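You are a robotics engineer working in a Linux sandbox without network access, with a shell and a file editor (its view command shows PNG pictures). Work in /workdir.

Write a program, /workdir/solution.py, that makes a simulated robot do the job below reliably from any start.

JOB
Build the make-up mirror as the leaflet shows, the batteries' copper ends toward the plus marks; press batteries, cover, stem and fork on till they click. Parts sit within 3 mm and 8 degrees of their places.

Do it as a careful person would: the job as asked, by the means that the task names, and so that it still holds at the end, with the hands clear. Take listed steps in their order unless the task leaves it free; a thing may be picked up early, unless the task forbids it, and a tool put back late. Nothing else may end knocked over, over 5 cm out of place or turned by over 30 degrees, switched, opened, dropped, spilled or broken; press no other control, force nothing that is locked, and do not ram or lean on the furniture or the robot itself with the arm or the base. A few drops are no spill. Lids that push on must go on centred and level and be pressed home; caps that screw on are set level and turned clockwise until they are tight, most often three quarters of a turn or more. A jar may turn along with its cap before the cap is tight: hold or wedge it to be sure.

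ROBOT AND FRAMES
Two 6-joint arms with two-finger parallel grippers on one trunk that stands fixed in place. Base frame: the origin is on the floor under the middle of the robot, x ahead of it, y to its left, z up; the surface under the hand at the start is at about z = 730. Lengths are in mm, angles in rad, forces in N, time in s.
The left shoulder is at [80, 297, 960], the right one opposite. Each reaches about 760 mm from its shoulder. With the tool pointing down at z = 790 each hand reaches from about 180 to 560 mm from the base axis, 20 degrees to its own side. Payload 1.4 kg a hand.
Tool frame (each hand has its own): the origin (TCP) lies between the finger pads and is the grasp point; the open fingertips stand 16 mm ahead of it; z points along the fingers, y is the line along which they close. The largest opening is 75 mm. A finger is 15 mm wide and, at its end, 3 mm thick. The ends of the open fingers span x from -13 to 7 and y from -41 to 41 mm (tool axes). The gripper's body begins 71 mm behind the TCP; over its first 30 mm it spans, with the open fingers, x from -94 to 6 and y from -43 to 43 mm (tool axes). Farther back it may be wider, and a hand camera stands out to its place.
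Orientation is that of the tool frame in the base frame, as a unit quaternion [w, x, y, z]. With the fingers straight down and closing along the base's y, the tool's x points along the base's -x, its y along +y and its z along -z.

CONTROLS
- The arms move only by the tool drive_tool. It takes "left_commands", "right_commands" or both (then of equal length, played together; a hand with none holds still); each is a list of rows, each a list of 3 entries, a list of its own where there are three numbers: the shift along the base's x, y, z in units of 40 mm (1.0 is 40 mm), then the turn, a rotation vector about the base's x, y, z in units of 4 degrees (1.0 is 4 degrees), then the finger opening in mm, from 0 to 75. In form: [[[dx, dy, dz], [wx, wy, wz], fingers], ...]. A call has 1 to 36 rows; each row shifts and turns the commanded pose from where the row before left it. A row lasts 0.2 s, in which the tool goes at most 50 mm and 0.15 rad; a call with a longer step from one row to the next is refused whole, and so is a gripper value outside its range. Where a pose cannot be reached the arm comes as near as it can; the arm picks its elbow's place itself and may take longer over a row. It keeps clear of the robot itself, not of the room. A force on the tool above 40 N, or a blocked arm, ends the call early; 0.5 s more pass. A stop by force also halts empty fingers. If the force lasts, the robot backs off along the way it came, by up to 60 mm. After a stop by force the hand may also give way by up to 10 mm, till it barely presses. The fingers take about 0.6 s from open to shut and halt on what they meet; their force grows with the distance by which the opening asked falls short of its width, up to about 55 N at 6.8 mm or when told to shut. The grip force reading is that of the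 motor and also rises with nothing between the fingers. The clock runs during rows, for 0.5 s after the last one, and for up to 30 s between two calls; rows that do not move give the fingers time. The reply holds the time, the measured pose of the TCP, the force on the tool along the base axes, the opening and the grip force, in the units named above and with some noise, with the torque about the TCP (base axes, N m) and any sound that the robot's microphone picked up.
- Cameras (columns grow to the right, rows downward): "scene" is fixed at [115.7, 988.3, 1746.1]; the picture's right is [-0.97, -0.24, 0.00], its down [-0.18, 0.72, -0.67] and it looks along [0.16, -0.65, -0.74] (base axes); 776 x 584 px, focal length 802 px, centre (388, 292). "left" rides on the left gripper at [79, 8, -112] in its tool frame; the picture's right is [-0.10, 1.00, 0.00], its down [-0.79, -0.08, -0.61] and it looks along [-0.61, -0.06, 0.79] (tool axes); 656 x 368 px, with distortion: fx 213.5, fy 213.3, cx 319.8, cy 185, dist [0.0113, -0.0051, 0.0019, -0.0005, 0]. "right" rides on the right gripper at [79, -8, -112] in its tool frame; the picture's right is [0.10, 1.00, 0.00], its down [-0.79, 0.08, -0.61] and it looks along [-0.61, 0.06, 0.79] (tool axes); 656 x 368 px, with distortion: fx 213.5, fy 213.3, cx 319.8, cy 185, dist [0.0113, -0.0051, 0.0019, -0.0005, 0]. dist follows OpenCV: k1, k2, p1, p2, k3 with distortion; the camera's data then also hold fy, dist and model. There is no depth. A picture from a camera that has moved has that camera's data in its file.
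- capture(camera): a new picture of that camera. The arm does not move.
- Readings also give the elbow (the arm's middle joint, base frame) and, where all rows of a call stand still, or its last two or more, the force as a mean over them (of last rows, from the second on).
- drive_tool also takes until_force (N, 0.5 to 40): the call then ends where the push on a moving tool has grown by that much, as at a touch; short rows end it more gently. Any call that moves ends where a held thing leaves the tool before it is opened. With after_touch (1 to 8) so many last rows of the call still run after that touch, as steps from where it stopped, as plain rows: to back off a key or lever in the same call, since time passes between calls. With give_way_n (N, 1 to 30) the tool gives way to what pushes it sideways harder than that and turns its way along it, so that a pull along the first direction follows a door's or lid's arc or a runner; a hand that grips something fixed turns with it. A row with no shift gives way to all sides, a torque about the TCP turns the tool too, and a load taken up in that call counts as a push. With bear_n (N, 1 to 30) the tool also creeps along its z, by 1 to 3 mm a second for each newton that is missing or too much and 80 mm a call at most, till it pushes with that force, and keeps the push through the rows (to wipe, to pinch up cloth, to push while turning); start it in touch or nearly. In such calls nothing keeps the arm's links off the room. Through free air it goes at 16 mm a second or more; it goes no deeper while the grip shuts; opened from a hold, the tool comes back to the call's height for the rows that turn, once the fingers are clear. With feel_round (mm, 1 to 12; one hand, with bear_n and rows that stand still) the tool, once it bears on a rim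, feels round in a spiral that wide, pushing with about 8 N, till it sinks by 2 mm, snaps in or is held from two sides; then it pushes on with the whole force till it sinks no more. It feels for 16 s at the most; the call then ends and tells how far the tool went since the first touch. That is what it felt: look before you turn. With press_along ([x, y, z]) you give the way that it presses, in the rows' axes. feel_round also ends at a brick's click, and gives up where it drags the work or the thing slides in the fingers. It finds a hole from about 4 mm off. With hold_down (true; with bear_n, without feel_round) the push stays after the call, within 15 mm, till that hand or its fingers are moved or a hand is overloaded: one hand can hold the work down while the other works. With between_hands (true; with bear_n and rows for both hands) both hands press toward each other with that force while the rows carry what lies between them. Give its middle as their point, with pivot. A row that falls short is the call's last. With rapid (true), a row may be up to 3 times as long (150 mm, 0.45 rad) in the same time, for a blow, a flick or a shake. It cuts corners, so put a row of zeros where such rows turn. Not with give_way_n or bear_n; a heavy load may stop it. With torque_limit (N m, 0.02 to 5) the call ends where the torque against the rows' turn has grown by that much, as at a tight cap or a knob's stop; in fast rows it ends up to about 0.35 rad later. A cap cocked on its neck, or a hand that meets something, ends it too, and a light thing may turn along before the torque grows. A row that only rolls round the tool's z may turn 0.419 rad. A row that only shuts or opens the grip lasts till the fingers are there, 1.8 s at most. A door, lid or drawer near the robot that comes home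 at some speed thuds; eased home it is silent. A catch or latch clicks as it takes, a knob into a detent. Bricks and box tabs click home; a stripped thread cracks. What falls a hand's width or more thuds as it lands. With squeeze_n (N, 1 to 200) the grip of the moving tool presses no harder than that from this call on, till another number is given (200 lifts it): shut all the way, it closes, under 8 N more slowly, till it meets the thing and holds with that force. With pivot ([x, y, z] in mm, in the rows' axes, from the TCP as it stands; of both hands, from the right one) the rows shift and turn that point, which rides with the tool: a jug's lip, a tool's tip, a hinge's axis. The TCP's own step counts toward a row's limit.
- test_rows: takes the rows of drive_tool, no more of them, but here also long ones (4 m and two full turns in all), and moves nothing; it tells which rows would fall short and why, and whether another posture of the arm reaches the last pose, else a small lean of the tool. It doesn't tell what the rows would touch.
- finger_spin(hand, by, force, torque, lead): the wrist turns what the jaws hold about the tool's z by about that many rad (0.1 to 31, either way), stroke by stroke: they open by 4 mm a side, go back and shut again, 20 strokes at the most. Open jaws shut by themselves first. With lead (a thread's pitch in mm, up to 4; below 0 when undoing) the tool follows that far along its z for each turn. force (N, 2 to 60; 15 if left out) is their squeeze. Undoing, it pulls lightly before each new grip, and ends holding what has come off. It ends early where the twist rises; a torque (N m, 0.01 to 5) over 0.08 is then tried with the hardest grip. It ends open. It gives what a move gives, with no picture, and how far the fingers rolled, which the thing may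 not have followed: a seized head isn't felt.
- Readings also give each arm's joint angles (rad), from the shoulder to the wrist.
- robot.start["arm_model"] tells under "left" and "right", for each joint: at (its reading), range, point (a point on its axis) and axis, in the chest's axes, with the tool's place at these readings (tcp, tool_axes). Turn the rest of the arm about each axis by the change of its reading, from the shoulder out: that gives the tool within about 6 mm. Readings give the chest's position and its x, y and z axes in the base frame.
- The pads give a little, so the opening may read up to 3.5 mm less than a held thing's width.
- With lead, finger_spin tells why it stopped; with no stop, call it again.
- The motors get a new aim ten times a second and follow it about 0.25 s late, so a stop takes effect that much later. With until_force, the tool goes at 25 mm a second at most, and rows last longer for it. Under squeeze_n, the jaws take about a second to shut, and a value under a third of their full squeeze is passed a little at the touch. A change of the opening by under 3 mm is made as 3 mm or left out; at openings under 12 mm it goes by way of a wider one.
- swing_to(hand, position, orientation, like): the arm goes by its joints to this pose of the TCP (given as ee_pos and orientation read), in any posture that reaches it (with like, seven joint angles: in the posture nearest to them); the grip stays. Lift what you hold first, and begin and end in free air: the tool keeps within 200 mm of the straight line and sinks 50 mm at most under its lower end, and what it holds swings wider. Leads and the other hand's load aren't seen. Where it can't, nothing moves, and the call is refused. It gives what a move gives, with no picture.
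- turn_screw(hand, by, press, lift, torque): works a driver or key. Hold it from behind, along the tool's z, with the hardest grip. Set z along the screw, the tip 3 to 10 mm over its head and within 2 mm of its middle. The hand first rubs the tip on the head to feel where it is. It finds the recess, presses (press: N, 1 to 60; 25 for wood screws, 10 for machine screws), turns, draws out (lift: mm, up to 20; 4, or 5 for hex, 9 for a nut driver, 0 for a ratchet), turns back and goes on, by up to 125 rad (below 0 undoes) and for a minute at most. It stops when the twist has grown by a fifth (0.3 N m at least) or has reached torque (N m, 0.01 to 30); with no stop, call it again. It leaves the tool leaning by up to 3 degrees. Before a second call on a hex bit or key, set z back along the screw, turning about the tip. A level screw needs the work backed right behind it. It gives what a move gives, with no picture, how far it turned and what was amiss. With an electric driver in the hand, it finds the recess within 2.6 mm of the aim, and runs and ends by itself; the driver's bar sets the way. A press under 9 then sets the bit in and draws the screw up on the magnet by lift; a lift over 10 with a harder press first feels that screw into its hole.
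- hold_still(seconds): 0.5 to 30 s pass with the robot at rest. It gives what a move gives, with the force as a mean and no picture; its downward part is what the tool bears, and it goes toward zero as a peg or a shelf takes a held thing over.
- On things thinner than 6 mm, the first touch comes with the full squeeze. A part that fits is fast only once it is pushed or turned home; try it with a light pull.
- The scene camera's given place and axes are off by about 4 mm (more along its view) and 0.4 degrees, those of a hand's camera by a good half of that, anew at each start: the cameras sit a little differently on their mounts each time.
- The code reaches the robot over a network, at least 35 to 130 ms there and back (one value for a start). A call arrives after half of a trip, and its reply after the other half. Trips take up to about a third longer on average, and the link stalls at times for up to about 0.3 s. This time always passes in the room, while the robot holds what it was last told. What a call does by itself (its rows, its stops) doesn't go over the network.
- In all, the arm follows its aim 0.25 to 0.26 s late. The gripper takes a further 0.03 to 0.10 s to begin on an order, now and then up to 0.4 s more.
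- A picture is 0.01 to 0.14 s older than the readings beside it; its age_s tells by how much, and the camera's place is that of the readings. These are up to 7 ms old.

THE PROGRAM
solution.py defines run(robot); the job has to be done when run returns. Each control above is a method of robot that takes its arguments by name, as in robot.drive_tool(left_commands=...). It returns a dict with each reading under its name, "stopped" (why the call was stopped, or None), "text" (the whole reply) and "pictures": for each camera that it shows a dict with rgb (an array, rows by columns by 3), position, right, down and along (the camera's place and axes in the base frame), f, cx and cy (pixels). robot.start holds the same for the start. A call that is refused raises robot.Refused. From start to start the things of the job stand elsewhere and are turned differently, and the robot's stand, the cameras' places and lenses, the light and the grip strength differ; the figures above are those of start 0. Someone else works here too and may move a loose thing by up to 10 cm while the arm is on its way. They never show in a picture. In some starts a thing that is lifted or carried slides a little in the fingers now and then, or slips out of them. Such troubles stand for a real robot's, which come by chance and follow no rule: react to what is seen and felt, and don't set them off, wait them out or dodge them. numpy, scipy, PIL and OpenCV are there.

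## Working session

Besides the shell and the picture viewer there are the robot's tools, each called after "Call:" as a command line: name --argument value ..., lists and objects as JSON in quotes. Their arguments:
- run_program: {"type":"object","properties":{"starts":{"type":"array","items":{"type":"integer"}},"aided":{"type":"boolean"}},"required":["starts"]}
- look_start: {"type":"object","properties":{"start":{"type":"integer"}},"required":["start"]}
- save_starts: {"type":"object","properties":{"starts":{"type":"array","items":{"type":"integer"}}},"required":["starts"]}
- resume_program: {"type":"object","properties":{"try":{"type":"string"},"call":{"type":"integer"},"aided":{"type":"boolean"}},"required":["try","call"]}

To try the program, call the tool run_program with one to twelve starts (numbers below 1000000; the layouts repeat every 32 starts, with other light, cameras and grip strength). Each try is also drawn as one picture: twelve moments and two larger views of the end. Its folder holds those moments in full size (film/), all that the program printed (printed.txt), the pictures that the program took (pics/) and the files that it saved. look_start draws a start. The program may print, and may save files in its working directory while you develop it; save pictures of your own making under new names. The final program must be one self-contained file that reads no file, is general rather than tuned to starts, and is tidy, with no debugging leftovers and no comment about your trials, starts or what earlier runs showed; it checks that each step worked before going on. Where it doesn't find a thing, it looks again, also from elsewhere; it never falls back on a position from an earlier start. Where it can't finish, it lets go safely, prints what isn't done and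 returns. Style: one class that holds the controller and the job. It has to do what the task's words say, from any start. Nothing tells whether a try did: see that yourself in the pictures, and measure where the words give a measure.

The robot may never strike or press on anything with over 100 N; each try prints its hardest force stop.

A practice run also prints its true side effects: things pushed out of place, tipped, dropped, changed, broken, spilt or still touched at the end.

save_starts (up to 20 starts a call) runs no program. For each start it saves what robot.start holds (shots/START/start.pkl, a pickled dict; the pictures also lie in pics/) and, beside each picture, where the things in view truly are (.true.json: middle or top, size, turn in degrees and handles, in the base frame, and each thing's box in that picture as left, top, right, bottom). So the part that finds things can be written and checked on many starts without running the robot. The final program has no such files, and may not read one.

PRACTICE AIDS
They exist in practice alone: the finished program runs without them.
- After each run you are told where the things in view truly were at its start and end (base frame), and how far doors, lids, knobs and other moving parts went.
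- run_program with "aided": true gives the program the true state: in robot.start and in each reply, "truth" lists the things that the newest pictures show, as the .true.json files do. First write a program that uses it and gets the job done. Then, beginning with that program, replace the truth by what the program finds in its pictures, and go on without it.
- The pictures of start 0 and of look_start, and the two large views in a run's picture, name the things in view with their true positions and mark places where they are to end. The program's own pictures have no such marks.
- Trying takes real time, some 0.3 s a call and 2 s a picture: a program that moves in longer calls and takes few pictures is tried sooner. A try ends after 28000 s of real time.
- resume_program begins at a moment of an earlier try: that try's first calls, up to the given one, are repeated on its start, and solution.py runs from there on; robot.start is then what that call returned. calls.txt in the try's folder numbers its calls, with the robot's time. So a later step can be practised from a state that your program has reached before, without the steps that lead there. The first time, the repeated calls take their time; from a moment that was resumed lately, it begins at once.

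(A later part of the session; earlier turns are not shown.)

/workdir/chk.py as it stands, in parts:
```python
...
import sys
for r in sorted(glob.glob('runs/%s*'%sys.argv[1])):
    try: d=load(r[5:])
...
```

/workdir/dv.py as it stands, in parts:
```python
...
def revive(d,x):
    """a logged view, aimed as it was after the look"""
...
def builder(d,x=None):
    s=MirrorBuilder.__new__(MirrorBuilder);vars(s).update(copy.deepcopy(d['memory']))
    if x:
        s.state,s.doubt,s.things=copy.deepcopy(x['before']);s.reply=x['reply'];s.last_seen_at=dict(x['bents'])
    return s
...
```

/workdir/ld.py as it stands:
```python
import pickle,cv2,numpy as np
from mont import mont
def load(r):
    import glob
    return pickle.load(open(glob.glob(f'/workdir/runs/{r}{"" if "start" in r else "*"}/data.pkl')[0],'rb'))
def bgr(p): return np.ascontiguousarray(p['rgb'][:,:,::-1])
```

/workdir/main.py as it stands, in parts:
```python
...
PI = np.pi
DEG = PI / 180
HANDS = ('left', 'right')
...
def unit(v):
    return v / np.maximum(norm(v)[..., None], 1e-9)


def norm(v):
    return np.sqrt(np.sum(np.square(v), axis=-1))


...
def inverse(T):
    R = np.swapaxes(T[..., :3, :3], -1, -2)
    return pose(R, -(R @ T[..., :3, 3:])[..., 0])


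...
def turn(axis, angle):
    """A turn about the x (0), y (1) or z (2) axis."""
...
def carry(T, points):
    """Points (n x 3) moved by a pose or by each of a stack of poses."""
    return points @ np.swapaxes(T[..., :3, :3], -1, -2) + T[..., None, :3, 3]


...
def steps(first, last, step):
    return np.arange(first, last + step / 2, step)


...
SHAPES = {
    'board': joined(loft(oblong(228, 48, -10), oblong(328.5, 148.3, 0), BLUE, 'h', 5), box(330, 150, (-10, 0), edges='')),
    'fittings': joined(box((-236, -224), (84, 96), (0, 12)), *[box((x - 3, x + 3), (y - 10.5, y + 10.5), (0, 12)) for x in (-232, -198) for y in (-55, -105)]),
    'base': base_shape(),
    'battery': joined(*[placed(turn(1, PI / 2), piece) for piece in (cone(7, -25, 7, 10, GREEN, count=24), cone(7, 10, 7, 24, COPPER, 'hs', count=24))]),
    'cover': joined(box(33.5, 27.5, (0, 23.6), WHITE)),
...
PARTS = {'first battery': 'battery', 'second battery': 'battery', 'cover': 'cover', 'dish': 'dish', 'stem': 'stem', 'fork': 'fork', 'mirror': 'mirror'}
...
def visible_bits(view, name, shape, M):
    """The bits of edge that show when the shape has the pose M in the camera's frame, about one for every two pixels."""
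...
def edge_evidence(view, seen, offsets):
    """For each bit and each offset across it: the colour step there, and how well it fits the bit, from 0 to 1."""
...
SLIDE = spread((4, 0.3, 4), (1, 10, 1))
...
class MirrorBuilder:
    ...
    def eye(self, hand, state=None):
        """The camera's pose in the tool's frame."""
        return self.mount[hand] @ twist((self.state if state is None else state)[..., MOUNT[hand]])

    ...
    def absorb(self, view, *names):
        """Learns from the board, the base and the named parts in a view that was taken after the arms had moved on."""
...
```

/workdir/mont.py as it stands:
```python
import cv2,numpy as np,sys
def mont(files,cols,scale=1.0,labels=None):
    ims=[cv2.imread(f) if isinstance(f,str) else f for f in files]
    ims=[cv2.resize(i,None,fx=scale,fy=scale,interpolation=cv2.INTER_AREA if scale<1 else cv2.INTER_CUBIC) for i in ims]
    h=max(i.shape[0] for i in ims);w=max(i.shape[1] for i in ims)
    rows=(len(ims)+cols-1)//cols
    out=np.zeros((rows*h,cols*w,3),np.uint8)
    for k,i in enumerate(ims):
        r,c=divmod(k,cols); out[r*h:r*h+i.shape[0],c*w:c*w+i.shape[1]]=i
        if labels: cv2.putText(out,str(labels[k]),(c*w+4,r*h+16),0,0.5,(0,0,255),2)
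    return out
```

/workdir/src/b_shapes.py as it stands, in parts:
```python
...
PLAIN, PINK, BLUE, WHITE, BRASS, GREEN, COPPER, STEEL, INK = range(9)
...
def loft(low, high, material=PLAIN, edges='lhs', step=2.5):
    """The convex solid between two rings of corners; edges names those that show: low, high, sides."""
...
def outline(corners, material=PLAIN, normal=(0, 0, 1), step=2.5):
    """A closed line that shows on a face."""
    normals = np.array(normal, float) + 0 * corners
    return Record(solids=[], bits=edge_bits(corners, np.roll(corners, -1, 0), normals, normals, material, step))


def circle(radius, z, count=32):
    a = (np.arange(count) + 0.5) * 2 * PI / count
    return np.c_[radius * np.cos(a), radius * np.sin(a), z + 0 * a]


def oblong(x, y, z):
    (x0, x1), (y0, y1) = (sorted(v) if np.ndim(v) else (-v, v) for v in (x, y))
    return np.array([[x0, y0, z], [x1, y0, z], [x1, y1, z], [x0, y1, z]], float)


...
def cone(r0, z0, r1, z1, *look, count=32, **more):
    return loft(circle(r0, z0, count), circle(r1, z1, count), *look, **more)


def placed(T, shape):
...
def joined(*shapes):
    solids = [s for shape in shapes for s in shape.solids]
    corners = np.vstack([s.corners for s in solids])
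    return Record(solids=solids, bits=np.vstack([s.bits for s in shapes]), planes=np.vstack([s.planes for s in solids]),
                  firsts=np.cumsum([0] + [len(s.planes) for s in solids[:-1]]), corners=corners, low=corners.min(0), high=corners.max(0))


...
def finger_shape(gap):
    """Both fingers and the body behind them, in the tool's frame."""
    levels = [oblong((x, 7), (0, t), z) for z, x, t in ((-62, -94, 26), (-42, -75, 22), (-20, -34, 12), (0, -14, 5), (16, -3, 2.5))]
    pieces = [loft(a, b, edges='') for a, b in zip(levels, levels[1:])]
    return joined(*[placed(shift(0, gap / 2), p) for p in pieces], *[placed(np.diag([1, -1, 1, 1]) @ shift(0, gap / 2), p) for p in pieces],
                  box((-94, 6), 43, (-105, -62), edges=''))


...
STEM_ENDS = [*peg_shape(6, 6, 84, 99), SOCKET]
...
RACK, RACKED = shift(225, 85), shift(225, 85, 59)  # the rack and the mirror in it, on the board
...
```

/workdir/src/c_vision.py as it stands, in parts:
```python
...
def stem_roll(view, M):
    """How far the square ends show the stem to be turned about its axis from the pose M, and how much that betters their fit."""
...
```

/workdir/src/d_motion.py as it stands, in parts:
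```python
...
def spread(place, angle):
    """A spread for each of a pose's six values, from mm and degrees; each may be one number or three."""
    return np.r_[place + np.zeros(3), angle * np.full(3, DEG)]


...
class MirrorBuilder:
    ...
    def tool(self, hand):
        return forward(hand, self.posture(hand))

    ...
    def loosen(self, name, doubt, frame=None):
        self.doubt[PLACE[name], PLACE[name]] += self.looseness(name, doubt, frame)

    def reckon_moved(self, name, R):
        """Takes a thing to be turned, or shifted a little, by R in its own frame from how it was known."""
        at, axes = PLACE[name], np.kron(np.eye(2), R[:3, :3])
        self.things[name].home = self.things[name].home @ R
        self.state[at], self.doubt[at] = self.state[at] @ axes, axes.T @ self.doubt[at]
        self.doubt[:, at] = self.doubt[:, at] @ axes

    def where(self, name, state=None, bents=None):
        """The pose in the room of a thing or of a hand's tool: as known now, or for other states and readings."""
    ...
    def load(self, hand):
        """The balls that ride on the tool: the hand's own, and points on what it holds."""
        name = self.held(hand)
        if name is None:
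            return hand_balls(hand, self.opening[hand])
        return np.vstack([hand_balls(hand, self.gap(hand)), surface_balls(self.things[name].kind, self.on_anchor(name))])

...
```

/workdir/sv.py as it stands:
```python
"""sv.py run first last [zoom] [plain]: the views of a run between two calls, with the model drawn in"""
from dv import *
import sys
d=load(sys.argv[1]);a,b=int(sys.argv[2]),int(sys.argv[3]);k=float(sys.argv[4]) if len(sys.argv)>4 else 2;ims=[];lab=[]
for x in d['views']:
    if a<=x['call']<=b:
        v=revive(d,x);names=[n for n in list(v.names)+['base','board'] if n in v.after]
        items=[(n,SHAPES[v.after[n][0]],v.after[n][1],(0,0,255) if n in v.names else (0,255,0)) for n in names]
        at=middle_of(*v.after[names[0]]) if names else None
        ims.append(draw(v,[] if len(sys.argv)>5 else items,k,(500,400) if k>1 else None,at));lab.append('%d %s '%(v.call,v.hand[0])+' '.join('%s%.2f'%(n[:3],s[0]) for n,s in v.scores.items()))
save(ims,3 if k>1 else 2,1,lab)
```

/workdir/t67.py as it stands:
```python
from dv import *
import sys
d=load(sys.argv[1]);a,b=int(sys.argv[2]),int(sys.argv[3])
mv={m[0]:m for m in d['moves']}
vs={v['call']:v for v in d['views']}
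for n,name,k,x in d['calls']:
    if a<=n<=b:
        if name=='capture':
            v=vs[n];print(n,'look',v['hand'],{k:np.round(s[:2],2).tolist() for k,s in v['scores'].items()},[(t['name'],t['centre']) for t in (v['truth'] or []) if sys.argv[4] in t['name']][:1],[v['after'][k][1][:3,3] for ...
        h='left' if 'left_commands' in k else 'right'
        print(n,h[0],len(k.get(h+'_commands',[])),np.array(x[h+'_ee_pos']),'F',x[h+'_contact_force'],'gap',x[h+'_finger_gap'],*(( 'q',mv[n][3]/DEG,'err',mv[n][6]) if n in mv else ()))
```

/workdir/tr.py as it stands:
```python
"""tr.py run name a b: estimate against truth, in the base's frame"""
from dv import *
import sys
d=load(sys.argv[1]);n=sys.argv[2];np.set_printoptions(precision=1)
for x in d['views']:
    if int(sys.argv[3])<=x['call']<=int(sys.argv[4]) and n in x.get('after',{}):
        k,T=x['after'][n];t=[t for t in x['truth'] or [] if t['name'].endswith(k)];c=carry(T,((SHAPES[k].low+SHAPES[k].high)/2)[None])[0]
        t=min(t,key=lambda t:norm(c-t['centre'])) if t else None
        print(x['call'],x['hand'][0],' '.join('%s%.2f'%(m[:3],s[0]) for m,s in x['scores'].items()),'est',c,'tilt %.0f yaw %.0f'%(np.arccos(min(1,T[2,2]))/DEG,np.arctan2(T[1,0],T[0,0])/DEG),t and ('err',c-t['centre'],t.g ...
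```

```bash
cd /workdir && export OMP_NUM_THREADS=1 OPENBLAS_NUM_THREADS=1; sed -n '/fork DONE/,$p' runs/037_start101/log.txt | cut -c1-260; python tr.py 037_start101 mirror 280 360; cat dv.py
```

```text
  286 fork DONE  t=530
  286 plan mirror r w14 tilt 30 30 cost 2.1 seat
  297 upset mirror [ 6.3  0.3 -5.5 -0.  -9.6  0.1] 0.55
  303 upset mirror [ 0.1 -0.3 -8.5 -0.3 -6.6  0.4] 0.37
  307 peck False t0(1.0 0.1 26.9) (-2.5 0.5 23.6) j(-0.8 0.4 23.4)
  313 peck False t0(0.4 0.5 28.8) (-2.6 -0.1 23.4) j(-2.4 0.0 23.0)
  321 peck False t1(1.0 0.3 27.8) (0.3 0.5 22.2) j(-1.6 -0.8 22.1) j(-0.9 -0.4 21.8)
  322 upset mirror [ 1.7  0.3  7.2  0.4  5.  -0.5] 0.42
  329 peck False t0(-0.6 -0.5 28.4) (-2.3 -0.5 13.7) (-4.5 -0.7 13.3) j(-4.0 -0.2 13.4)
  337 peck False t1(-0.9 -1.8 26.1) (-1.9 -1.4 12.5) (-2.0 -0.3 13.4) j(-2.7 -1.6 13.4)
  339 upset mirror [ 1.1  0.5 -1.2  0.5  7.3 -0. ] 0.43
  343 peck True t1(-2.2 1.3 28.7) (-1.4 -0.8 12.5) (-2.1 -1.5 0.4)
  352 mirror DONE [-1.1 -0.6  0.1  0.2 -0.  -0.1] t=653
  356 dish DONE [-0.1 -0.4  0.5  0.1  0.2  0. ] t=666
289 r boa0.73 mir0.54 est [ 565.8 -250.   799.2] tilt 1 yaw -87 ('err', array([1.8, 1. , 0.2]), 0, -87.0) gap 35.9
291 r boa0.74 mir0.49 est [ 565.5 -250.2  799.4] tilt 1 yaw -87 ('err', array([1.5, 0.8, 0.4]), 0, -87.0) gap 35.9
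295 r boa0.72 bas0.67 mir0.36 est [ 570.2 -248.7  825.6] tilt 6 yaw -90 ('err', array([ 1.2,  9.3, 13.6]), 3, -90.0) gap 14.0
297 r boa0.73 bas0.72 mir0.55 est [ 570.8 -255.2  820.5] tilt 13 yaw -90 ('err', array([1.8, 2.8, 8.5]), 3, -90.0) gap 13.5
299 r boa0.69 bas0.87 mir0.34 est [492.4 -29.  985.1] tilt 2 yaw -87 ('err', array([1.4, 1. , 9.1]), 12, -88.0) gap 13.5
301 r boa0.71 bas0.86 mir0.33 est [490.6 -28.8 965.7] tilt 1 yaw -88 ('err', array([0.6, 2.2, 9.7]), 10, -88.0) gap 13.5
303 l for0.52 mir0.37 est [490.6 -29.2 957.3] tilt 8 yaw -87 ('err', array([0.6, 1.8, 1.3]), 10, -88.0) gap 0.0
308 r boa0.69 bas0.83 mir0.41 est [491.6 -30.1 966. ] tilt 0 yaw -89 ('err', array([0.6, 0.9, 1. ]), 18, -90.0) gap 13.5
309 l for0.54 mir0.34 est [491.5 -30.1 965.7] tilt 0 yaw -89 ('err', array([0.5, 0.9, 0.7]), 18, -90.0) gap 0.0
314 r boa0.72 bas0.87 for0.36 mir0.41 est [491.7 -28.9 971.1] tilt 0 yaw -89 ('err', array([-0.3,  2.1,  1.1]), 17, -89.0) gap 13.5
315 l for0.53 mir0.35 est [491.7 -29.3 971. ] tilt 0 yaw -89 ('err', array([-0.3,  1.7,  1. ]), 17, -89.0) gap 0.0
322 r boa0.70 bas0.86 for0.42 mir0.42 est [491.4 -31.1 974.4] tilt 6 yaw -89 ('err', array([ 0.4, -1.1,  8.4]), 17, -89.0) gap 13.5
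324 l boa0.61 bas0.81 ste0.30 for0.46 mir0.33 est [491.5 -29.1 967.2] tilt 7 yaw -89 ('err', array([0.5, 0.9, 2.2]), 17, -89.0) gap 0.0
330 r boa0.67 bas0.87 for0.38 mir0.30 est [492.2 -29.3 966.6] tilt 1 yaw -88 ('err', array([1.2, 3.7, 2.6]), 7, -89.0) gap 13.5
331 l boa0.59 bas0.80 ste0.29 for0.46 mir0.34 est [492.1 -31.  966.1] tilt 2 yaw -88 ('err', array([1.1, 2. , 2.1]), 7, -89.0) gap 0.0
338 r boa0.69 bas0.85 mir0.32 est [490.5 -27.7 965.7] tilt 1 yaw -88 ('err', array([0.5, 3.3, 2.7]), 7, -89.0) gap 13.5
339 l boa0.61 bas0.80 ste0.30 for0.46 mir0.43 est [491.  -28.8 964.5] tilt 7 yaw -88 ('err', array([1. , 2.2, 1.5]), 7, -89.0) gap 0.0
347 r boa0.69 bas0.84 for0.32 mir0.36 est [490.  -27.  935.5] tilt 1 yaw -89 ('err', array([1. , 1. , 1.5]), 0, -88.0) gap 32.5
350 r boa0.68 bas0.84 ste0.24 for0.42 mir0.51 est [490.5 -27.2 935.1] tilt 0 yaw -88 ('err', array([1.5, 0.8, 1.1]), 0, -88.0) gap 0.0
352 r for0.56 mir0.43 est [490.5 -27.3 935.2] tilt 0 yaw -88 ('err', array([1.5, 0.7, 1.2]), 0, -88.0) gap 0.0
354 r boa0.80 bas0.55 dis0.65 est [490.6 -27.2 935.1] tilt 0 yaw -88 ('err', array([1.6, 0.8, 1.1]), 0, -88.0) gap 0.0
356 r boa0.62 bas0.59 dis0.54 est [490.6 -27.  935.1] tilt 0 yaw -88 ('err', array([1.6, 1. , 1.1]), 0, -88.0) gap 0.0
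from main import *
from ld import *
import json
def make_view(p,camera): return Record(camera=camera,screens=[],balls=np.zeros((0,4)),**develop(p))
def given(p):
    U,_,V=np.linalg.svd(np.array([p['right'],p['down'],p['along']]).T); return pose(U@V,p['position'])
def truth(s):
    T={}
    for c in ('scene','left','right'):
        for t in json.load(open(f'/workdir/shots/{s%32}/pics/000_{c}.true.json'))['things']: T[(t['name'],tuple(t['centre']))]=t
    return list(T.values())
def draw(view,items,k=2,crop=None,at=None):
    im=cv2.resize((view.image[:,:,::-1]*255).astype(np.uint8),None,fx=k,fy=k,interpolation=cv2.INTER_CUBIC);c=None
    for name,shape,T,col in items:
        s=visible_bits(view,name,shape,inverse(view.camera)@T);u=(s.pixels+.5)*k-.5
        if c is None and len(u): c=(u.min(0)+u.max(0))/2
        for x,y in u: cv2.circle(im,(int(x*16),int(y*16)),11,col,-1,cv2.LINE_AA,4)
    if at is not None: c=project(view,carry(inverse(view.camera),np.array([at],float)))[0]*k
    if crop:
        if c is None: c=np.array(im.shape[1::-1])/2
        c=np.clip(c,np.array(crop)/2,np.array(im.shape[1::-1])-np.array(crop)/2)
        im=cv2.getRectSubPix(im,crop,(float(round(c[0])),float(round(c[1]))))
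    return np.ascontiguousarray(im[::-1,::-1])
def save(ims,cols,scale=1,labels=None,name='a'): cv2.imwrite(f'/workdir/v/{name}.png',mont(ims,cols,scale,labels))
np.set_printoptions(suppress=True,precision=2,linewidth=170)
import glob
class Fake:
    def __init__(s,d): s.start=d['start'];s.d=d
    def capture(s,camera):
        v=[v for v in s.d['views'] if v['hand']==camera][0];return dict(pictures={camera:v['picture']})
def replay(n,verbose=False):
    """the survey of an old run, through the present code"""
    d=load(glob.glob(f'/workdir/runs/01[456]_start{32+n%32}')[0].split('/')[-1]);s=MirrorBuilder(Fake(d));s.mount=d['mount'];s.robot=None;views=[]
    for x in d['views']:
        v=make_view(x['picture'],None);h=x['hand'];o=other_hand(h);v.hand=h;v.gaps=x['gaps'];v.scores={};v.picture=x['picture']
        v.bents={h:x['bent'],o:x['other']-d['state'][ZERO[o]]};views.append(v)
    s.aim(*views[:2]);s.put('parts','unseen parts',np.eye(4));s.peer=list
    s.put('board','board',find_board(views[:2]),spread((25,25,0),(0,0,6)))
    for v in views[:2]: s.absorb(v)
    board=s.where('board')
    s.put('base','base',board@shift(0,20),spread((1.5,1.5,0),(0,0,.5)),'board');s.put('fittings','fittings',board,anchor='board')
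    s.put('rack','rack',board@shift(225,85),anchor='board');s.put('mirror','mirror',board@shift(225,85,59),spread(1,1.5),'board')
    for v in views[2:]: s.absorb(v)
    return s,views
def alltruth(s,views):
    T={}
    for v in views:
        for t in v.truth or []:
            key=[k for k in T if k[0]==t['name'] and (t['name']!='battery' or norm(np.array(k[1])-t['centre'])<25)]
            T[key[0] if key else (t['name'],tuple(t['centre']))]=t
    return list(T.values())
def cam_of(view): return view.camera
def revive(d,x):
    """a logged view, aimed as it was after the look"""
    v=Record(**x);p=x['picture']
    if isinstance(p['rgb'],bytes): p=dict(p,rgb=cv2.imdecode(np.frombuffer(p['rgb'],np.uint8),1))
    vars(v).update(develop(p))
    if hasattr(v,'cam'):
        v.camera=v.cam;v.screens=[(n,finger_shape(v.gaps[n]) if n in HANDS else SHAPES[v.after[n][0]],T,g) for n,T,g in v.scr]
    else: v.screens=[];v.after={};v.names=()
    return v
def builder(d,x=None):
    s=MirrorBuilder.__new__(MirrorBuilder);vars(s).update(copy.deepcopy(d['memory']))
    if x:
        s.state,s.doubt,s.things=copy.deepcopy(x['before']);s.reply=x['reply'];s.last_seen_at=dict(x['bents'])
    return s
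import copy

def from_pics(run,count=16):
    """the survey of a run, rebuilt from its pictures alone"""
    fs=[f for f in sorted(glob.glob(f'/workdir/runs/{run}/pics/*.png')) if '/000_' not in f][:count+2];P=[]
    for f in fs: p=json.load(open(f[:-4]+'.json'));p=p.get('camera',p) if isinstance(p.get('camera'),dict) else p;p['rgb']=cv2.imread(f)[...,::-1];p['hand']=f.split('_')[-1][:-4];P.append(p)
    s=MirrorBuilder(Fake(dict(start=pickle.load(open('/workdir/shots/0/start.pkl','rb')),views=[dict(hand=p['hand'],picture=p) for p in P])));s.robot=None
    s.mount=pickle.load(open('/workdir/cache/k_030_start56.pkl','rb'))['mount'];views=[]
    for p in P[2:]:
        v=make_view(p,None);h=v.hand=p['hand'];o=other_hand(h);v.gaps={h:0,o:0};v.scores={};q=backward(h,given(p)@inverse(s.mount[h]))
        v.bents={h:q+flex(burden(h,q)),o:HIGH+(.75 if o=='left' else -.75,0,0,0,0,0)};views.append(v)
    s.aim(*views[:2]);s.put('parts','unseen parts',np.eye(4));s.peer=list;s.put('board','board',find_board(views[:2]),spread((25,25,0),(0,0,6)))
    for v in views[:2]: s.absorb(v)
    board=s.where('board')
    s.put('base','base',board@shift(0,20),spread((1.5,1.5,0),(0,0,.5)),'board');s.put('fittings','fittings',board,anchor='board')
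    s.put('rack','rack',board@shift(225,85),anchor='board');s.put('mirror','mirror',board@shift(225,85,59),spread(1,1.5),'board')
    for v in views[2:]: s.absorb(v)
    return s,views
```

```bash
cd /workdir && export OMP_NUM_THREADS=1 OPENBLAS_NUM_THREADS=1; python sv.py 037_start104 255 279 1; python t67.py 037_start104 255 264 'mirror' | cut -c1-220
```

```text
255 look right {'board': [0.68, 118.9], 'base': [0.6, 59.82], 'mirror': [0.45, 215.13]} [('round mirror', [533.0, -116.0, 799.0])] [array([ 536.59, -115.25,  799.57])]
256 r 2 [ 540.  -163.6  835.6] F [2.6, 0.5, -0.3] gap 36.0 q [ 7.09 56.89 55.65 65.98 40.54 88.22] err [0.86 0.36 1.88]
257 r 2 [ 539.3 -164.   833.5] F [-2.2, 0.3, 0.9] gap 36.0 q [ 6.92 56.95 55.68 65.93 40.53 87.63] err [ 1.23 -1.3   3.14]
258 r 7 [ 537.4 -146.4  814.1] F [3.8, 0.5, -0.1] gap 36.0 q [ 8.51 56.37 62.04 57.39 41.52 84.71] err [ 0.29 -0.33 -0.36]
259 r 3 [ 536.3 -145.3  814.6] F [2.5, -0.8, 0.8] gap 14.0
260 r 8 [ 536.6 -146.6  857.2] F [-0.4, 0.9, -3.2] gap 14.0 q [ 8.71 54.29 56.11 65.91 41.62 84.98] err [-0.12  0.44 -1.96]
261 look right {'board': [0.73, 124.6], 'base': [0.65, 82.81], 'mirror': [0.28, 221.23]} [('round mirror', [533.0, -117.0, 818.0])] [array([ 535.45, -115.62,  835.09])]
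262 r 3 [ 536.7 -146.6  859.9] F [3.1, 0.2, -2.3] gap 13.8
263 look right {'board': [0.68, 127.32], 'base': [0.6, 83.14], 'mirror': [0.29, 222.77]} [('round mirror', [533.0, -117.0, 821.0])] [array([ 535.81, -116.06,  837.53])]
264 l 32 [ 250.8  474.6 1042.7] F [1.7, 0.8, 1.8] gap 0.0 q [ 43.78 -11.32  99.93  69.15  -0.2   -0.5 ] err [-2.71  2.27  0.8 ]
```

View /workdir/v/a.png

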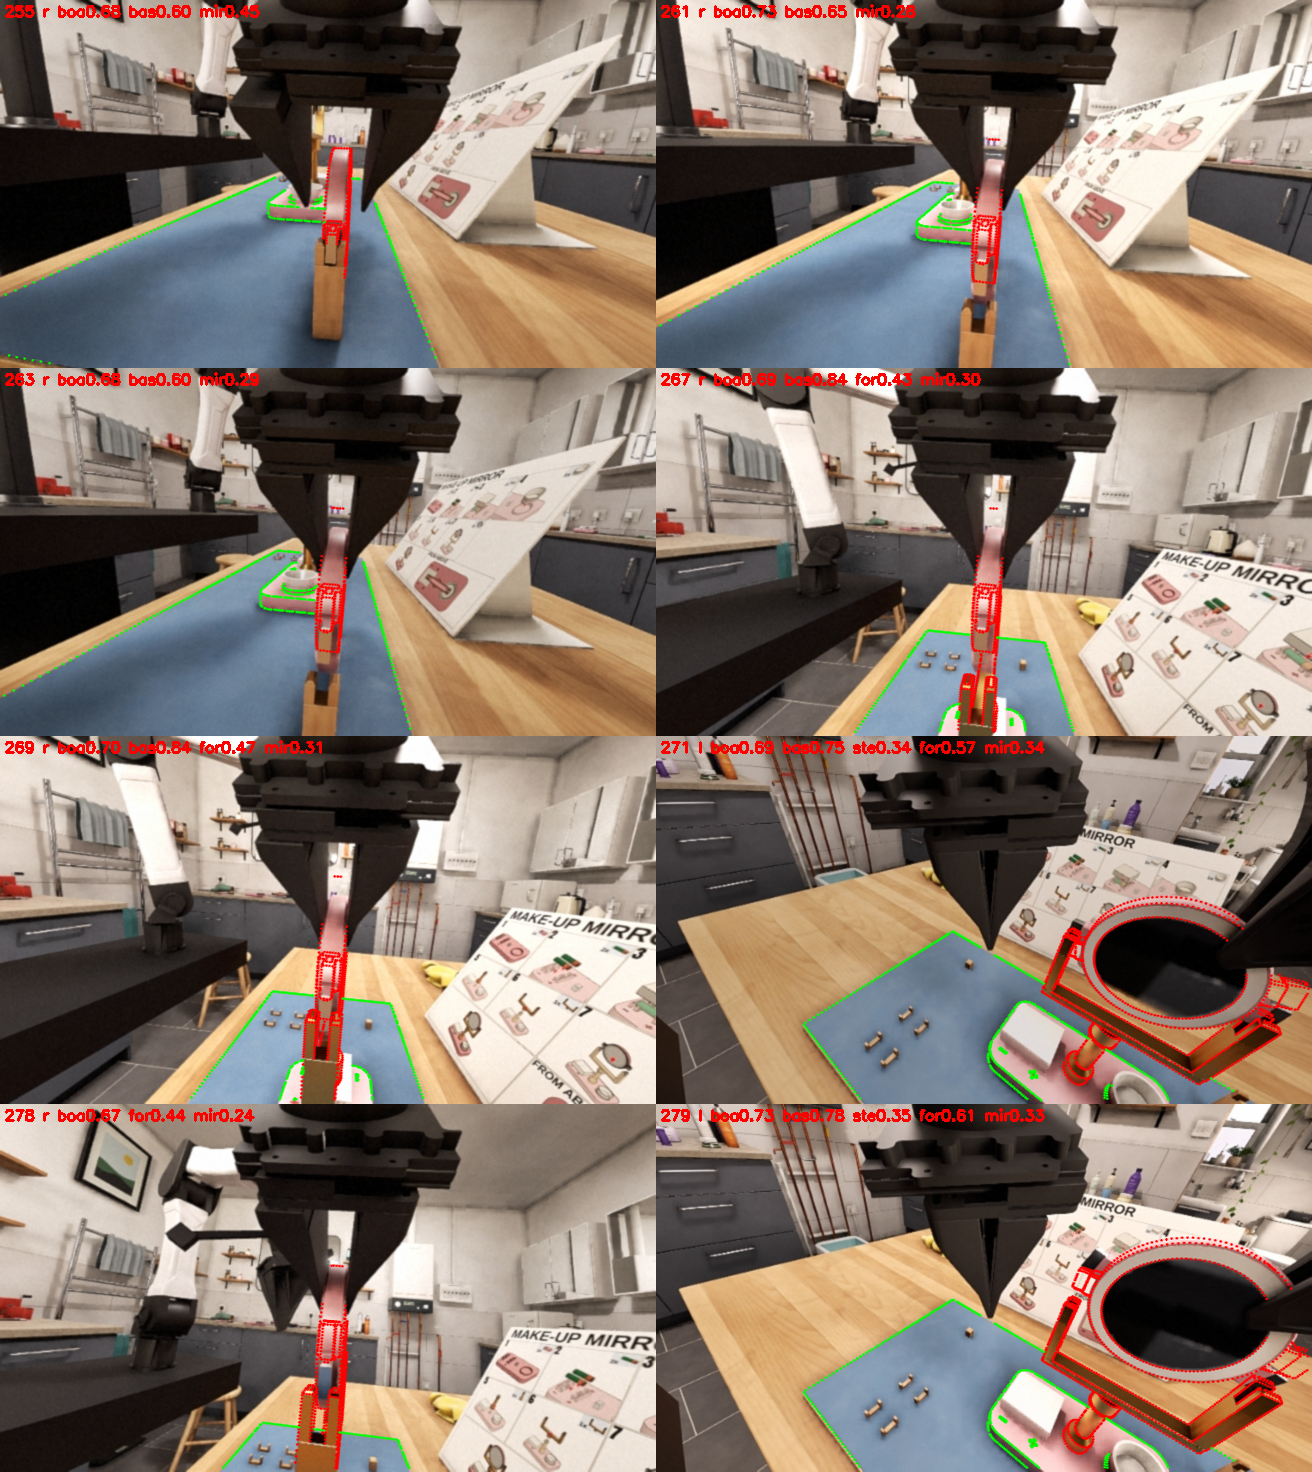

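```bash
cd /workdir && cat t45.py; cat ld.py; ls runs | tail -30; du -sh runs; ls -la runs/03[4-7]*/data.pkl; nproc
```

```text
"""replay the looks of a run between two calls with the present code; offset of a part from its seat"""
from dv import *
import sys
np.set_printoptions(precision=1)
d=load(sys.argv[1]);name=sys.argv[2];s=None
for x in d['views']:
    if int(sys.argv[3])<=x['call']<=int(sys.argv[4]) and 'after' in x:
        if s is None or s.things[name].anchor!=x['before'][2][name].anchor:
            s=builder(d,x);s.done=set(list(PARTS)[:list(PARTS).index(name)]);s.lost=set()
        v=revive(d,x);v.scores={};s.bent=lambda h:x['bents'][h]
        if s.things[name].anchor==x['hand']: s.loosen(name,0.12*SLIDE,s.tool(x['hand']));s.loosen('base', spread((0.4, 0.4, 0), (0, 0, 0.2)))
        s.absorb(v,*x['names'])
        t={t['name'].split()[-1]:np.array(t['centre']) for t in x['truth']};on=s.seat_of[name][0]
        tr=(t[PARTS[name]]-t[on])@s.where(on)[:3,:3] if on in t and PARTS[name] in t else None
        print(x['call'],x['hand'][0],' '.join('%s%.2f%s'%(m[:3],a[0],'!'*int(a[2])) for m,a in v.scores.items()),s.offset(name)/spread(1,1),'true',tr,'| fork on base',untwist(inverse(s.where('base'))@s.where('fork')@shift(z=88))[:3] if name=='mirror' else '')
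        if str(x['call']) in sys.argv[5:]:
            T=s.where(name);ims=globals().setdefault('ims',[])
            for p in((-62,0,-10),(62,0,-10),(0,0,20)): ims.append(draw(v,[(m,SHAPES[s.things[m].kind],s.where(m),(0,0,255) if m==name else (0,255,0)) for m in (name,on)],4,(500,400),carry(T,np.array([p],float))[0]))
            save(ims,3)
import pickle,cv2,numpy as np
from mont import mont
def load(r):
    import glob
    return pickle.load(open(glob.glob(f'/workdir/runs/{r}{"" if "start" in r else "*"}/data.pkl')[0],'rb'))
def bgr(p): return np.ascontiguousarray(p['rgb'][:,:,::-1])
028_start36
028_start37
029_start70
029_start72
029_start73
029_start74
029_start76
029_start90
030_start44
030_start56
030_start57
031_start44
031_start52
031_start58
032_start44
033_start52
034_start102
034_start108
034_start84
035_start114
035_start140
035_start96
036_start100
036_start97
036_start98
036_start99
037_start101
037_start103
037_start104
037_start105
2.7G	runs
-rw-r--r-- 1 agent agent 25894323 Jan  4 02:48 runs/034_start102/data.pkl
-rw-r--r-- 1 agent agent 33590284 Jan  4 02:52 runs/034_start108/data.pkl
-rw-r--r-- 1 agent agent 31733683 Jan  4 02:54 runs/034_start84/data.pkl
-rw-r--r-- 1 agent agent 22123149 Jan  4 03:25 runs/035_start114/data.pkl
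-rw-r--r-- 1 agent agent 31133047 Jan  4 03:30 runs/035_start140/data.pkl
-rw-r--r-- 1 agent agent 32337830 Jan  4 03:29 runs/035_start96/data.pkl
-rw-r--r-- 1 agent agent 22102584 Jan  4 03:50 runs/036_start100/data.pkl
-rw-r--r-- 1 agent agent 21589108 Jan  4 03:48 runs/036_start97/data.pkl
-rw-r--r-- 1 agent agent 24969518 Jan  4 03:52 runs/036_start98/data.pkl
-rw-r--r-- 1 agent agent 21184805 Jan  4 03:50 runs/036_start99/data.pkl
-rw-r--r-- 1 agent agent 28566297 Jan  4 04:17 runs/037_start101/data.pkl
-rw-r--r-- 1 agent agent 19956197 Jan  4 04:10 runs/037_start103/data.pkl
-rw-r--r-- 1 agent agent 31331766 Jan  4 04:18 runs/037_start104/data.pkl
-rw-r--r-- 1 agent agent 22661853 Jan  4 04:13 runs/037_start105/data.pkl
2
```

```bash
cd /workdir && export OMP_NUM_THREADS=1 OPENBLAS_NUM_THREADS=1; cat > t73.py <<'E'
"""t73.py name mode runs...: looks at a held part, as logged (old) or replayed (new): error against the truth"""
from dv import *
import sys
name,mode=sys.argv[1:3];kind=PARTS[name]
for run in sorted(sum([glob.glob('runs/%s*'%r) for r in sys.argv[3:]],[])):
    d=load(run[5:]);s=None;out=[]
    for x in d['views']:
        if 'after' not in x or name not in x['before'][2] or x['before'][2][name].anchor not in HANDS: s=None;continue
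        if name not in x['names']: continue
        if mode=='new':
            first=s is None
            if first: s=builder(d,x);s.done=set(list(PARTS)[:list(PARTS).index(name)]);s.lost=set()
            v=revive(d,x);v.scores={};s.bent=lambda h:x['bents'][h];s.reply=x['reply']
            if s.things[name].anchor==x['hand'] and not first: s.loosen(name,0.12*SLIDE,s.tool(x['hand']));s.loosen('base', spread((0.4, 0.4, 0), (0, 0, 0.2)))
            s.absorb(v,*x['names']);T=s.where(name);sc=v.scores.get(name,(0,0,0))
        else: T=x['after'][name][1];sc=x['scores'].get(name,(0,0,0))
        t=[t for t in x['truth'] if t['name'].endswith(kind)];c=carry(T,((SHAPES[kind].low+SHAPES[kind].high)/2)[None])[0]
        if not t: out.append('%d?'%x['call']);continue
        t=min(t,key=lambda t:norm(c-t['centre']));e=c-t['centre']
        out.append('%d%s%.0f%s(%.0f %.0f|%.0f)'%(x['call'],'o' if x['hand']==x['before'][2][name].anchor else 'S',100*sc[0],'!'*int(sc[2]),e[1],e[2],np.arccos(min(1,T[2,2]))/DEG-(t.get('tilt') or 0)))
    print(run[5:],*out)
E
python t73.py mirror old 034 035 036 037
```

```text
034_start102 262o58(0 1|0) 264o35(3 6|-3) 266o35(3 5|-3) 268S35!(1 1|-1)
034_start108 257o49(-4 3|1)
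034_start84 314o48(1 1|3) 330o46(1 3|2) 332o39(1 3|-1) 334o39(1 3|-0) 336S40(2 2|-1)
035_start114 248o54(-6 2|-1) 250o54(-5 3|-0) 252o38(-4 3|-0) 254o37(-4 3|-0) 256S39(-4 1|0)
035_start140 355o56!(-1 3|2) 357o55(-0 4|1) 359o41(-0 5|-1) 361o37(1 4|-1) 363S39(1 2|-0)
035_start96 320o30(-6 -0|-2) 322o32(-7 -1|-1) 324o31(-6 0|-1) 347o35(-2 0|0) 349o34(-1 1|1) 351o25(-1 0|0) 353o22(-1 1|-1) 355S50(-3 -0|-0)
036_start100 246o39(-5 3|0) 248o40(-6 2|0) 252o41(-6 2|-1) 254o35(-6 3|-1) 256S37(-2 1|-1)
036_start97 213o63(-3 3|0) 215o62(-4 3|1) 217o36(-3 4|-1) 219o32(-3 4|-1) 221S32(-2 1|-0)
036_start98 251o40(0 1|0) 253o43(-0 1|1) 256o37(0 3|-2) 258o39(-0 3|-1) 260S51(2 2|-1)
036_start99 240o44(1 -0|1) 242o42(0 -0|1) 245o47(-1 -0|-1) 247o42(-0 1|-0) 249S36!(3 2|0)
037_start101 295o36(9 14|3) 297o55!(3 8|10) 299o34(1 9|-10) 301o33(2 10|-9) 303S37!(2 1|-2) 308o41(1 1|-18) 309S34(1 1|-18) 314o41(2 1|-17) 315S35(2 1|-17) 322o42!(-1 8|-11) 324S33(1 2|-10) 330o30(4 3|-6) 331S34(2 2|-5) 338o32(3 3|-6) 339S43!(2 2|-0)
037_start103 215o35(2 8|-5) 217o34(2 8|-5) 219o41!(0 4|1) 221o42(-1 3|0) 223S37!(1 1|0)
037_start104 261o28(1 17|1) 263o29(1 17|2) 267o30(1 16|-0) 269o31(1 16|-0) 271S34!(0 -0|16) 278o24(2 -0|-18) 279S33(1 0|-17) 286o26(0 1|-16) 287S31(1 -0|-16) 293o25(1 1|-16) 295S32(1 1|-16) 302o27(0 1|-17) 303S33(1 1|-17) 308o26(1 1|-16) 309S31(1 1|-16) 318o33(-0 1|17) 341o35(4 1|-0) 343o36(5 1|-0) 345o34(5 1|-1) 347o32(5 2|0) 349S38!(2 1|1)
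037_start105 247o53(0 3|-0) 249o52(0 3|-0) 253o45(-3 3|-1) 255o43(-3 4|1) 257S49!(-2 0|0)
```

```bash
cd /workdir && export OMP_NUM_THREADS=1 OPENBLAS_NUM_THREADS=1; cat > t74.py <<'E'
from dv import *
import sys
S=SHAPES['mirror'];PINS=joined(Record(solids=S.solids,bits=S.bits[norm(S.bits[:,[0,2]])>55.5]))
def curve(view,M):
    rolls,merits=steps(-30,30,1.5)*DEG,[]
    for roll in rolls:
        seen,merit=visible_bits(view,'mirror',PINS,M@turn(1,roll)),0.0
        for sign in (1,-1) if len(seen.local) else ():
            merit+=sign*edge_evidence(view,seen,steps(-1,1,0.5))[1].mean(1)@np.minimum(seen.length,4)
            seen.across=seen.across[:,::-1]*(1,-1)
        merits.append(merit)
    return rolls,np.array(merits)
for run in sorted(sum([glob.glob('runs/%s*'%r) for r in sys.argv[1:]],[])):
    d=load(run[5:]);out=[]
    for x in d['views']:
        if 'after' not in x or 'mirror' not in x['names'] or x['before'][2]['mirror'].anchor not in HANDS: continue
        v=revive(d,x);T=x['after']['mirror'][1];r,m=curve(v,inverse(v.camera)@T)
        t=[t for t in x['truth'] if t['name'].endswith('mirror')][0]
        out.append('%d%s[%.0f|%.0f %.1f]'%(x['call'],'o' if x['hand']==x['before'][2]['mirror'].anchor else 'S',np.arccos(min(1,T[2,2]))/DEG-(t.get('tilt') or 0),r[m.argmax()]/DEG,m.max()-m[len(m)//2]))
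    print(run[5:],*out)
E
python t74.py 034 035 036 037
```

```text
034_start102 262o[0|0 0.0] 264o[-3|-10 12.0] 266o[-3|-7 13.6] 268S[-1|0 0.0]
034_start108 257o[1|-14 9.7]
034_start84 314o[3|0 0.0] 330o[2|0 0.0] 332o[-1|0 0.0] 334o[-0|0 0.0] 336S[-1|0 0.0]
035_start114 248o[-1|0 0.0] 250o[-0|0 0.0] 252o[-0|2 0.1] 254o[-0|0 0.0] 256S[0|0 0.0]
035_start140 355o[2|0 0.0] 357o[1|0 0.0] 359o[-1|0 0.0] 361o[-1|0 0.0] 363S[-0|0 0.0]
035_start96 320o[-2|0 0.0] 322o[-1|0 0.0] 324o[-1|0 0.0] 347o[0|0 0.0] 349o[1|0 0.0] 351o[0|0 0.0] 353o[-1|0 0.0] 355S[-0|0 0.0]
036_start100 246o[0|0 0.0] 248o[0|0 0.0] 252o[-1|0 0.0] 254o[-1|0 0.0] 256S[-1|0 0.0]
036_start97 213o[0|4 4.8] 215o[1|4 4.0] 217o[-1|3 1.1] 219o[-1|-4 0.6] 221S[-0|0 0.0]
036_start98 251o[0|0 0.0] 253o[1|0 0.0] 256o[-2|0 0.0] 258o[-1|0 0.0] 260S[-1|0 0.0]
036_start99 240o[1|0 0.0] 242o[1|0 0.0] 245o[-1|0 0.0] 247o[-0|0 0.0] 249S[0|0 0.0]
037_start101 295o[3|-9 7.2] 297o[10|-2 3.6] 299o[-10|0 0.0] 301o[-9|-2 4.4] 303S[-2|18 56.5] 308o[-18|18 31.4] 309S[-18|18 48.0] 314o[-17|16 25.3] 315S[-17|16 40.0] 322o[-11|0 0.0] 324S[-10|10 79.4] 330o[-6|-2 2.0] 331S[-5|9 68.1] 338o[-6|0 0.0] 339S[-0|0 0.0]
037_start103 215o[-5|0 0.0] 217o[-5|2 0.5] 219o[1|2 5.9] 221o[0|2 4.4] 223S[0|0 0.0]
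037_start104 261o[1|16 42.9] 263o[2|15 41.5] 267o[-0|14 21.0] 269o[-0|14 32.9] 271S[16|16 67.8] 278o[-18|16 51.8] 279S[-17|16 84.8] 286o[-16|16 42.7] 287S[-16|16 83.3] 293o[-16|16 39.4] 295S[-16|16 97.6] 302o[-17|16 40.3] 303S[-17|16 85.5] 308o[-16|16 45.8] 309S[-16|16 102.4] 318o[17|16 58.5] 341o[-0|0 0.0] 343o[-0|0 0.0] 345o[-1|0 0.0] 347o[0|0 0.0] 349S[1|0 0.0]
037_start105 247o[-0|0 0.0] 249o[-0|0 0.0] 253o[-1|0 0.0] 255o[1|0 0.0] 257S[0|0 0.0]
```

```bash
cd /workdir && export OMP_NUM_THREADS=1 OPENBLAS_NUM_THREADS=1; ./ed <<'E'
@@ src/b_shapes.py
<<<<
STEM_SQUARES = joined(Record(solids=SHAPES['stem'].solids, bits=joined(*STEM_ENDS).bits))
RACK, RACKED
====
RACK, RACKED
>>>>
<<<<
# How well a thing's outline has to fit a picture for it to count as seen.
====
# The parts that are nearly round: the axis, the few edges that show how they are rolled about it, and the evidence needed for that.
ROUND = {kind: Record(axis=axis, least=least, marks=joined(Record(solids=SHAPES[kind].solids, bits=bits))) for kind, axis, least, bits in (
    ('stem', 2, 1, joined(*STEM_ENDS).bits), ('mirror', 1, 12, joined(*mirror_pins()).bits))}

# How well a thing's outline has to fit a picture for it to count as seen.
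>>>>
[[[[ def mirror_shape(): ... def finger_shape(gap):
def mirror_pins():
    pin = []
    for x0, x1, y, material in ((54, 61.5, 6, PINK), (61.5, 71, 3, STEEL)):
        rings = [oblong((x0, x1 - bevel), y - bevel, z) for z, bevel in ((-10, 1.4), (-8.5, 0), (8.5, 0), (10, 1.4))]
        pin += [loft(low, high, material, edges, 1.5) for low, high, edges in zip(rings, rings[1:], ('l', 'lhs', 'h'))]
    return [placed(turn(2, a), piece) for a in (0, PI) for piece in pin]


def mirror_shape():
    disc = [cone(55, -7, 55, 7, PINK, count=64)] + [outline(circle(45, 7.3 * s, 64), PLAIN, (0, 0, s)) for s in (-1, 1)]
    return joined(*[placed(turn(0, PI / 2), piece) for piece in disc], *mirror_pins())


]]]]
<<<<
         **{kind: turn(2, np.array([0, PI])) for kind in ('cover', 'fork', 'mirror')}}
====
         'cover': turn(2, np.array([0, PI])), 'fork': turn(2, np.array([0, PI])), 'mirror': np.eye(4)[None]}
>>>>
@@ src/c_vision.py
[[[[ def stem_roll(view, M): ...         for sign in (1, -1) if len(seen.local) else ():
def roll_shown(view, kind, M):
    """The turn about its axis by which a nearly round part shows in a view to be rolled from the pose M, if it clearly is."""
    part, rolls, merits = ROUND[kind], steps(-44, 44, 2) * DEG, []
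    if kind == 'mirror' and abs(unit(M[:3, 3]) @ M[:3, 1]) < 0.25:
        return np.eye(4)
    for roll in rolls:
        seen, merit = visible_bits(view, kind, part.marks, M @ turn(part.axis, roll)), 0.0
]]]]
<<<<
    return rolls[np.argmax(merits)], max(merits) - merits[np.argmin(np.abs(rolls))]
====
    roll, evidence = rolls[np.argmax(merits)], max(merits) - merits[len(rolls) // 2]
    return turn(part.axis, roll * (evidence > part.least + 4 * abs(roll)))
>>>>
@@ src/e_look.py
<<<<
        if name == 'stem' and name not in self.done:
            roll, evidence = stem_roll(view, M[0] @ fit.pose)
            self.reckon_moved(name, turn(2, roll * (evidence > 1 + 4 * abs(roll))))
====
        if kind in ROUND and name not in self.done:
            self.reckon_moved(name, roll_shown(view, kind, M[0] @ fit.pose))
>>>>
E
python t73.py mirror new 037; cat t66.py t65.py
```

```text
037_start101 295o36(9 14|3) 297o48!(3 9|11) 299o34(1 10|-10) 301o33(2 10|-8) 303S37!(2 1|0) 308o45(1 1|-0) 309S41(1 1|0) 314o47(2 1|1) 315S42(2 1|1) 322o47(0 0|0) 324S41(1 1|0) 330o35(4 3|4) 331S42!(1 1|-0) 338o37(1 1|1) 339S43(1 1|-0)
037_start103 215o36(2 8|-5) 217o35(2 8|-5) 219o41!(0 4|1) 221o42(-1 3|0) 223S37!(1 1|0)
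037_start104 261o35(1 10|3) 263o33(0 10|3) 267o30(1 10|1) 269o32(1 9|1) 271S44!(1 -0|0) 278o34(1 0|-1) 279S42(1 0|-0) 286o36(0 1|-0) 287S41(1 0|0) 293o33(1 1|-0) 295S43(1 1|0) 302o38(0 1|-1) 303S43(1 1|-0) 308o36(1 0|-1) 309S44(1 1|-0) 318o43(-0 1|1) 341o35(4 1|-0) 343o36(4 1|-0) 345o34(5 1|-1) 347o32(5 2|0) 349S38!(2 1|1)
037_start105 247o53(0 3|-0) 249o52(0 3|-0) 253o46(-3 3|-1) 255o43(-3 4|1) 257S49!(-2 0|0)
from t65 import *
import main
def one(s):
    m=s.plan_move('mirror')
    if np.isinf(m.cost) or not m.seated: return '-'
    return '%s%d/s%d(%.1f)%s'%(m.hand[0],tl(m.tool),norm(untwist(inverse(s.where('mirror')@m.hold['pose'])@m.tool)[3:])/DEG,m.cost,np.rint((inverse(m.hold['pose']))[[0,2],3]).astype(int))
print(len(G['mirror']))
for back in (45,):
  main.BACK=back
  for run in('52','44','58'):
    o=[]
    for sw in (0,3,5,7,8):
        s=load_ck('031_start%s/ck_40.pkl'%run);seat_all(s,list(PARTS)[:6])
        s.things['board'].home=s.things['board'].home@shift(-353,-105)@turn(2,-sw*.8*DEG)@shift(353,105);o.append(one(s))
    print(back,run,*o)
main.BACK=45
for n in range(32):
    s=pickle.load(open(f'cache/s{n}.pkl','rb'));s.grips=G;seat_all(s,list(PARTS)[:6]);print(n,one(s),end='; ')
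from dv import *
import sys
G={k:grips(k) for k in ALIKE}
def load_ck(p):
    d=pickle.load(open('runs/'+p,'rb'));s=MirrorBuilder.__new__(MirrorBuilder);vars(s).update(d);s.grips=G;return s
tl=lambda T:np.arccos(min(1,-T[2,2]))/DEG
def chain(s,name):
    o=name[:4]+':'
    for k in range(3):
        m=s.plan_move(name)
        if np.isinf(m.cost): o+='FAIL';m=Record(goal=s.seats(name)[len(s.seats(name))//2],seated=True)
        else: o+='%s%d/%d(%.1f)'%(m.hand[0].upper(),tl(m.tool),tl(m.goal@m.hold['pose']),m.cost)+(' slant %d'%(norm(untwist(inverse(s.where(name)@m.hold['pose'])@m.tool)[3:])/DEG) if name=='mirror' else '')
        s.put(name,PARTS[name],m.goal,spread(1,1),'base')
        if m.seated: break
    return o
def seat_all(s,names):
    for n in names: s.put(n,PARTS[n],s.seats(n)[0],spread(1,1),'base')
if __name__=='__main__':
    SLANTS['mirror']=(steps(-24,24,4),steps(-12,12,6))
    s=load_ck('031_start52/ck_40.pkl');print('bare',chain(s,'stem'))
    for run in('52','44','58'):
      for k in(0,2,3,4):
        s=load_ck('031_start%s/ck_40.pkl'%run);seat_all(s,list(PARTS)[:4]);s.things['board'].home=s.things['board'].home@shift(3*k,-9*k)@turn(2,-2*k*DEG)
        print(run,k,[chain(s,n) for n in('stem','fork','mirror')],flush=True)
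```

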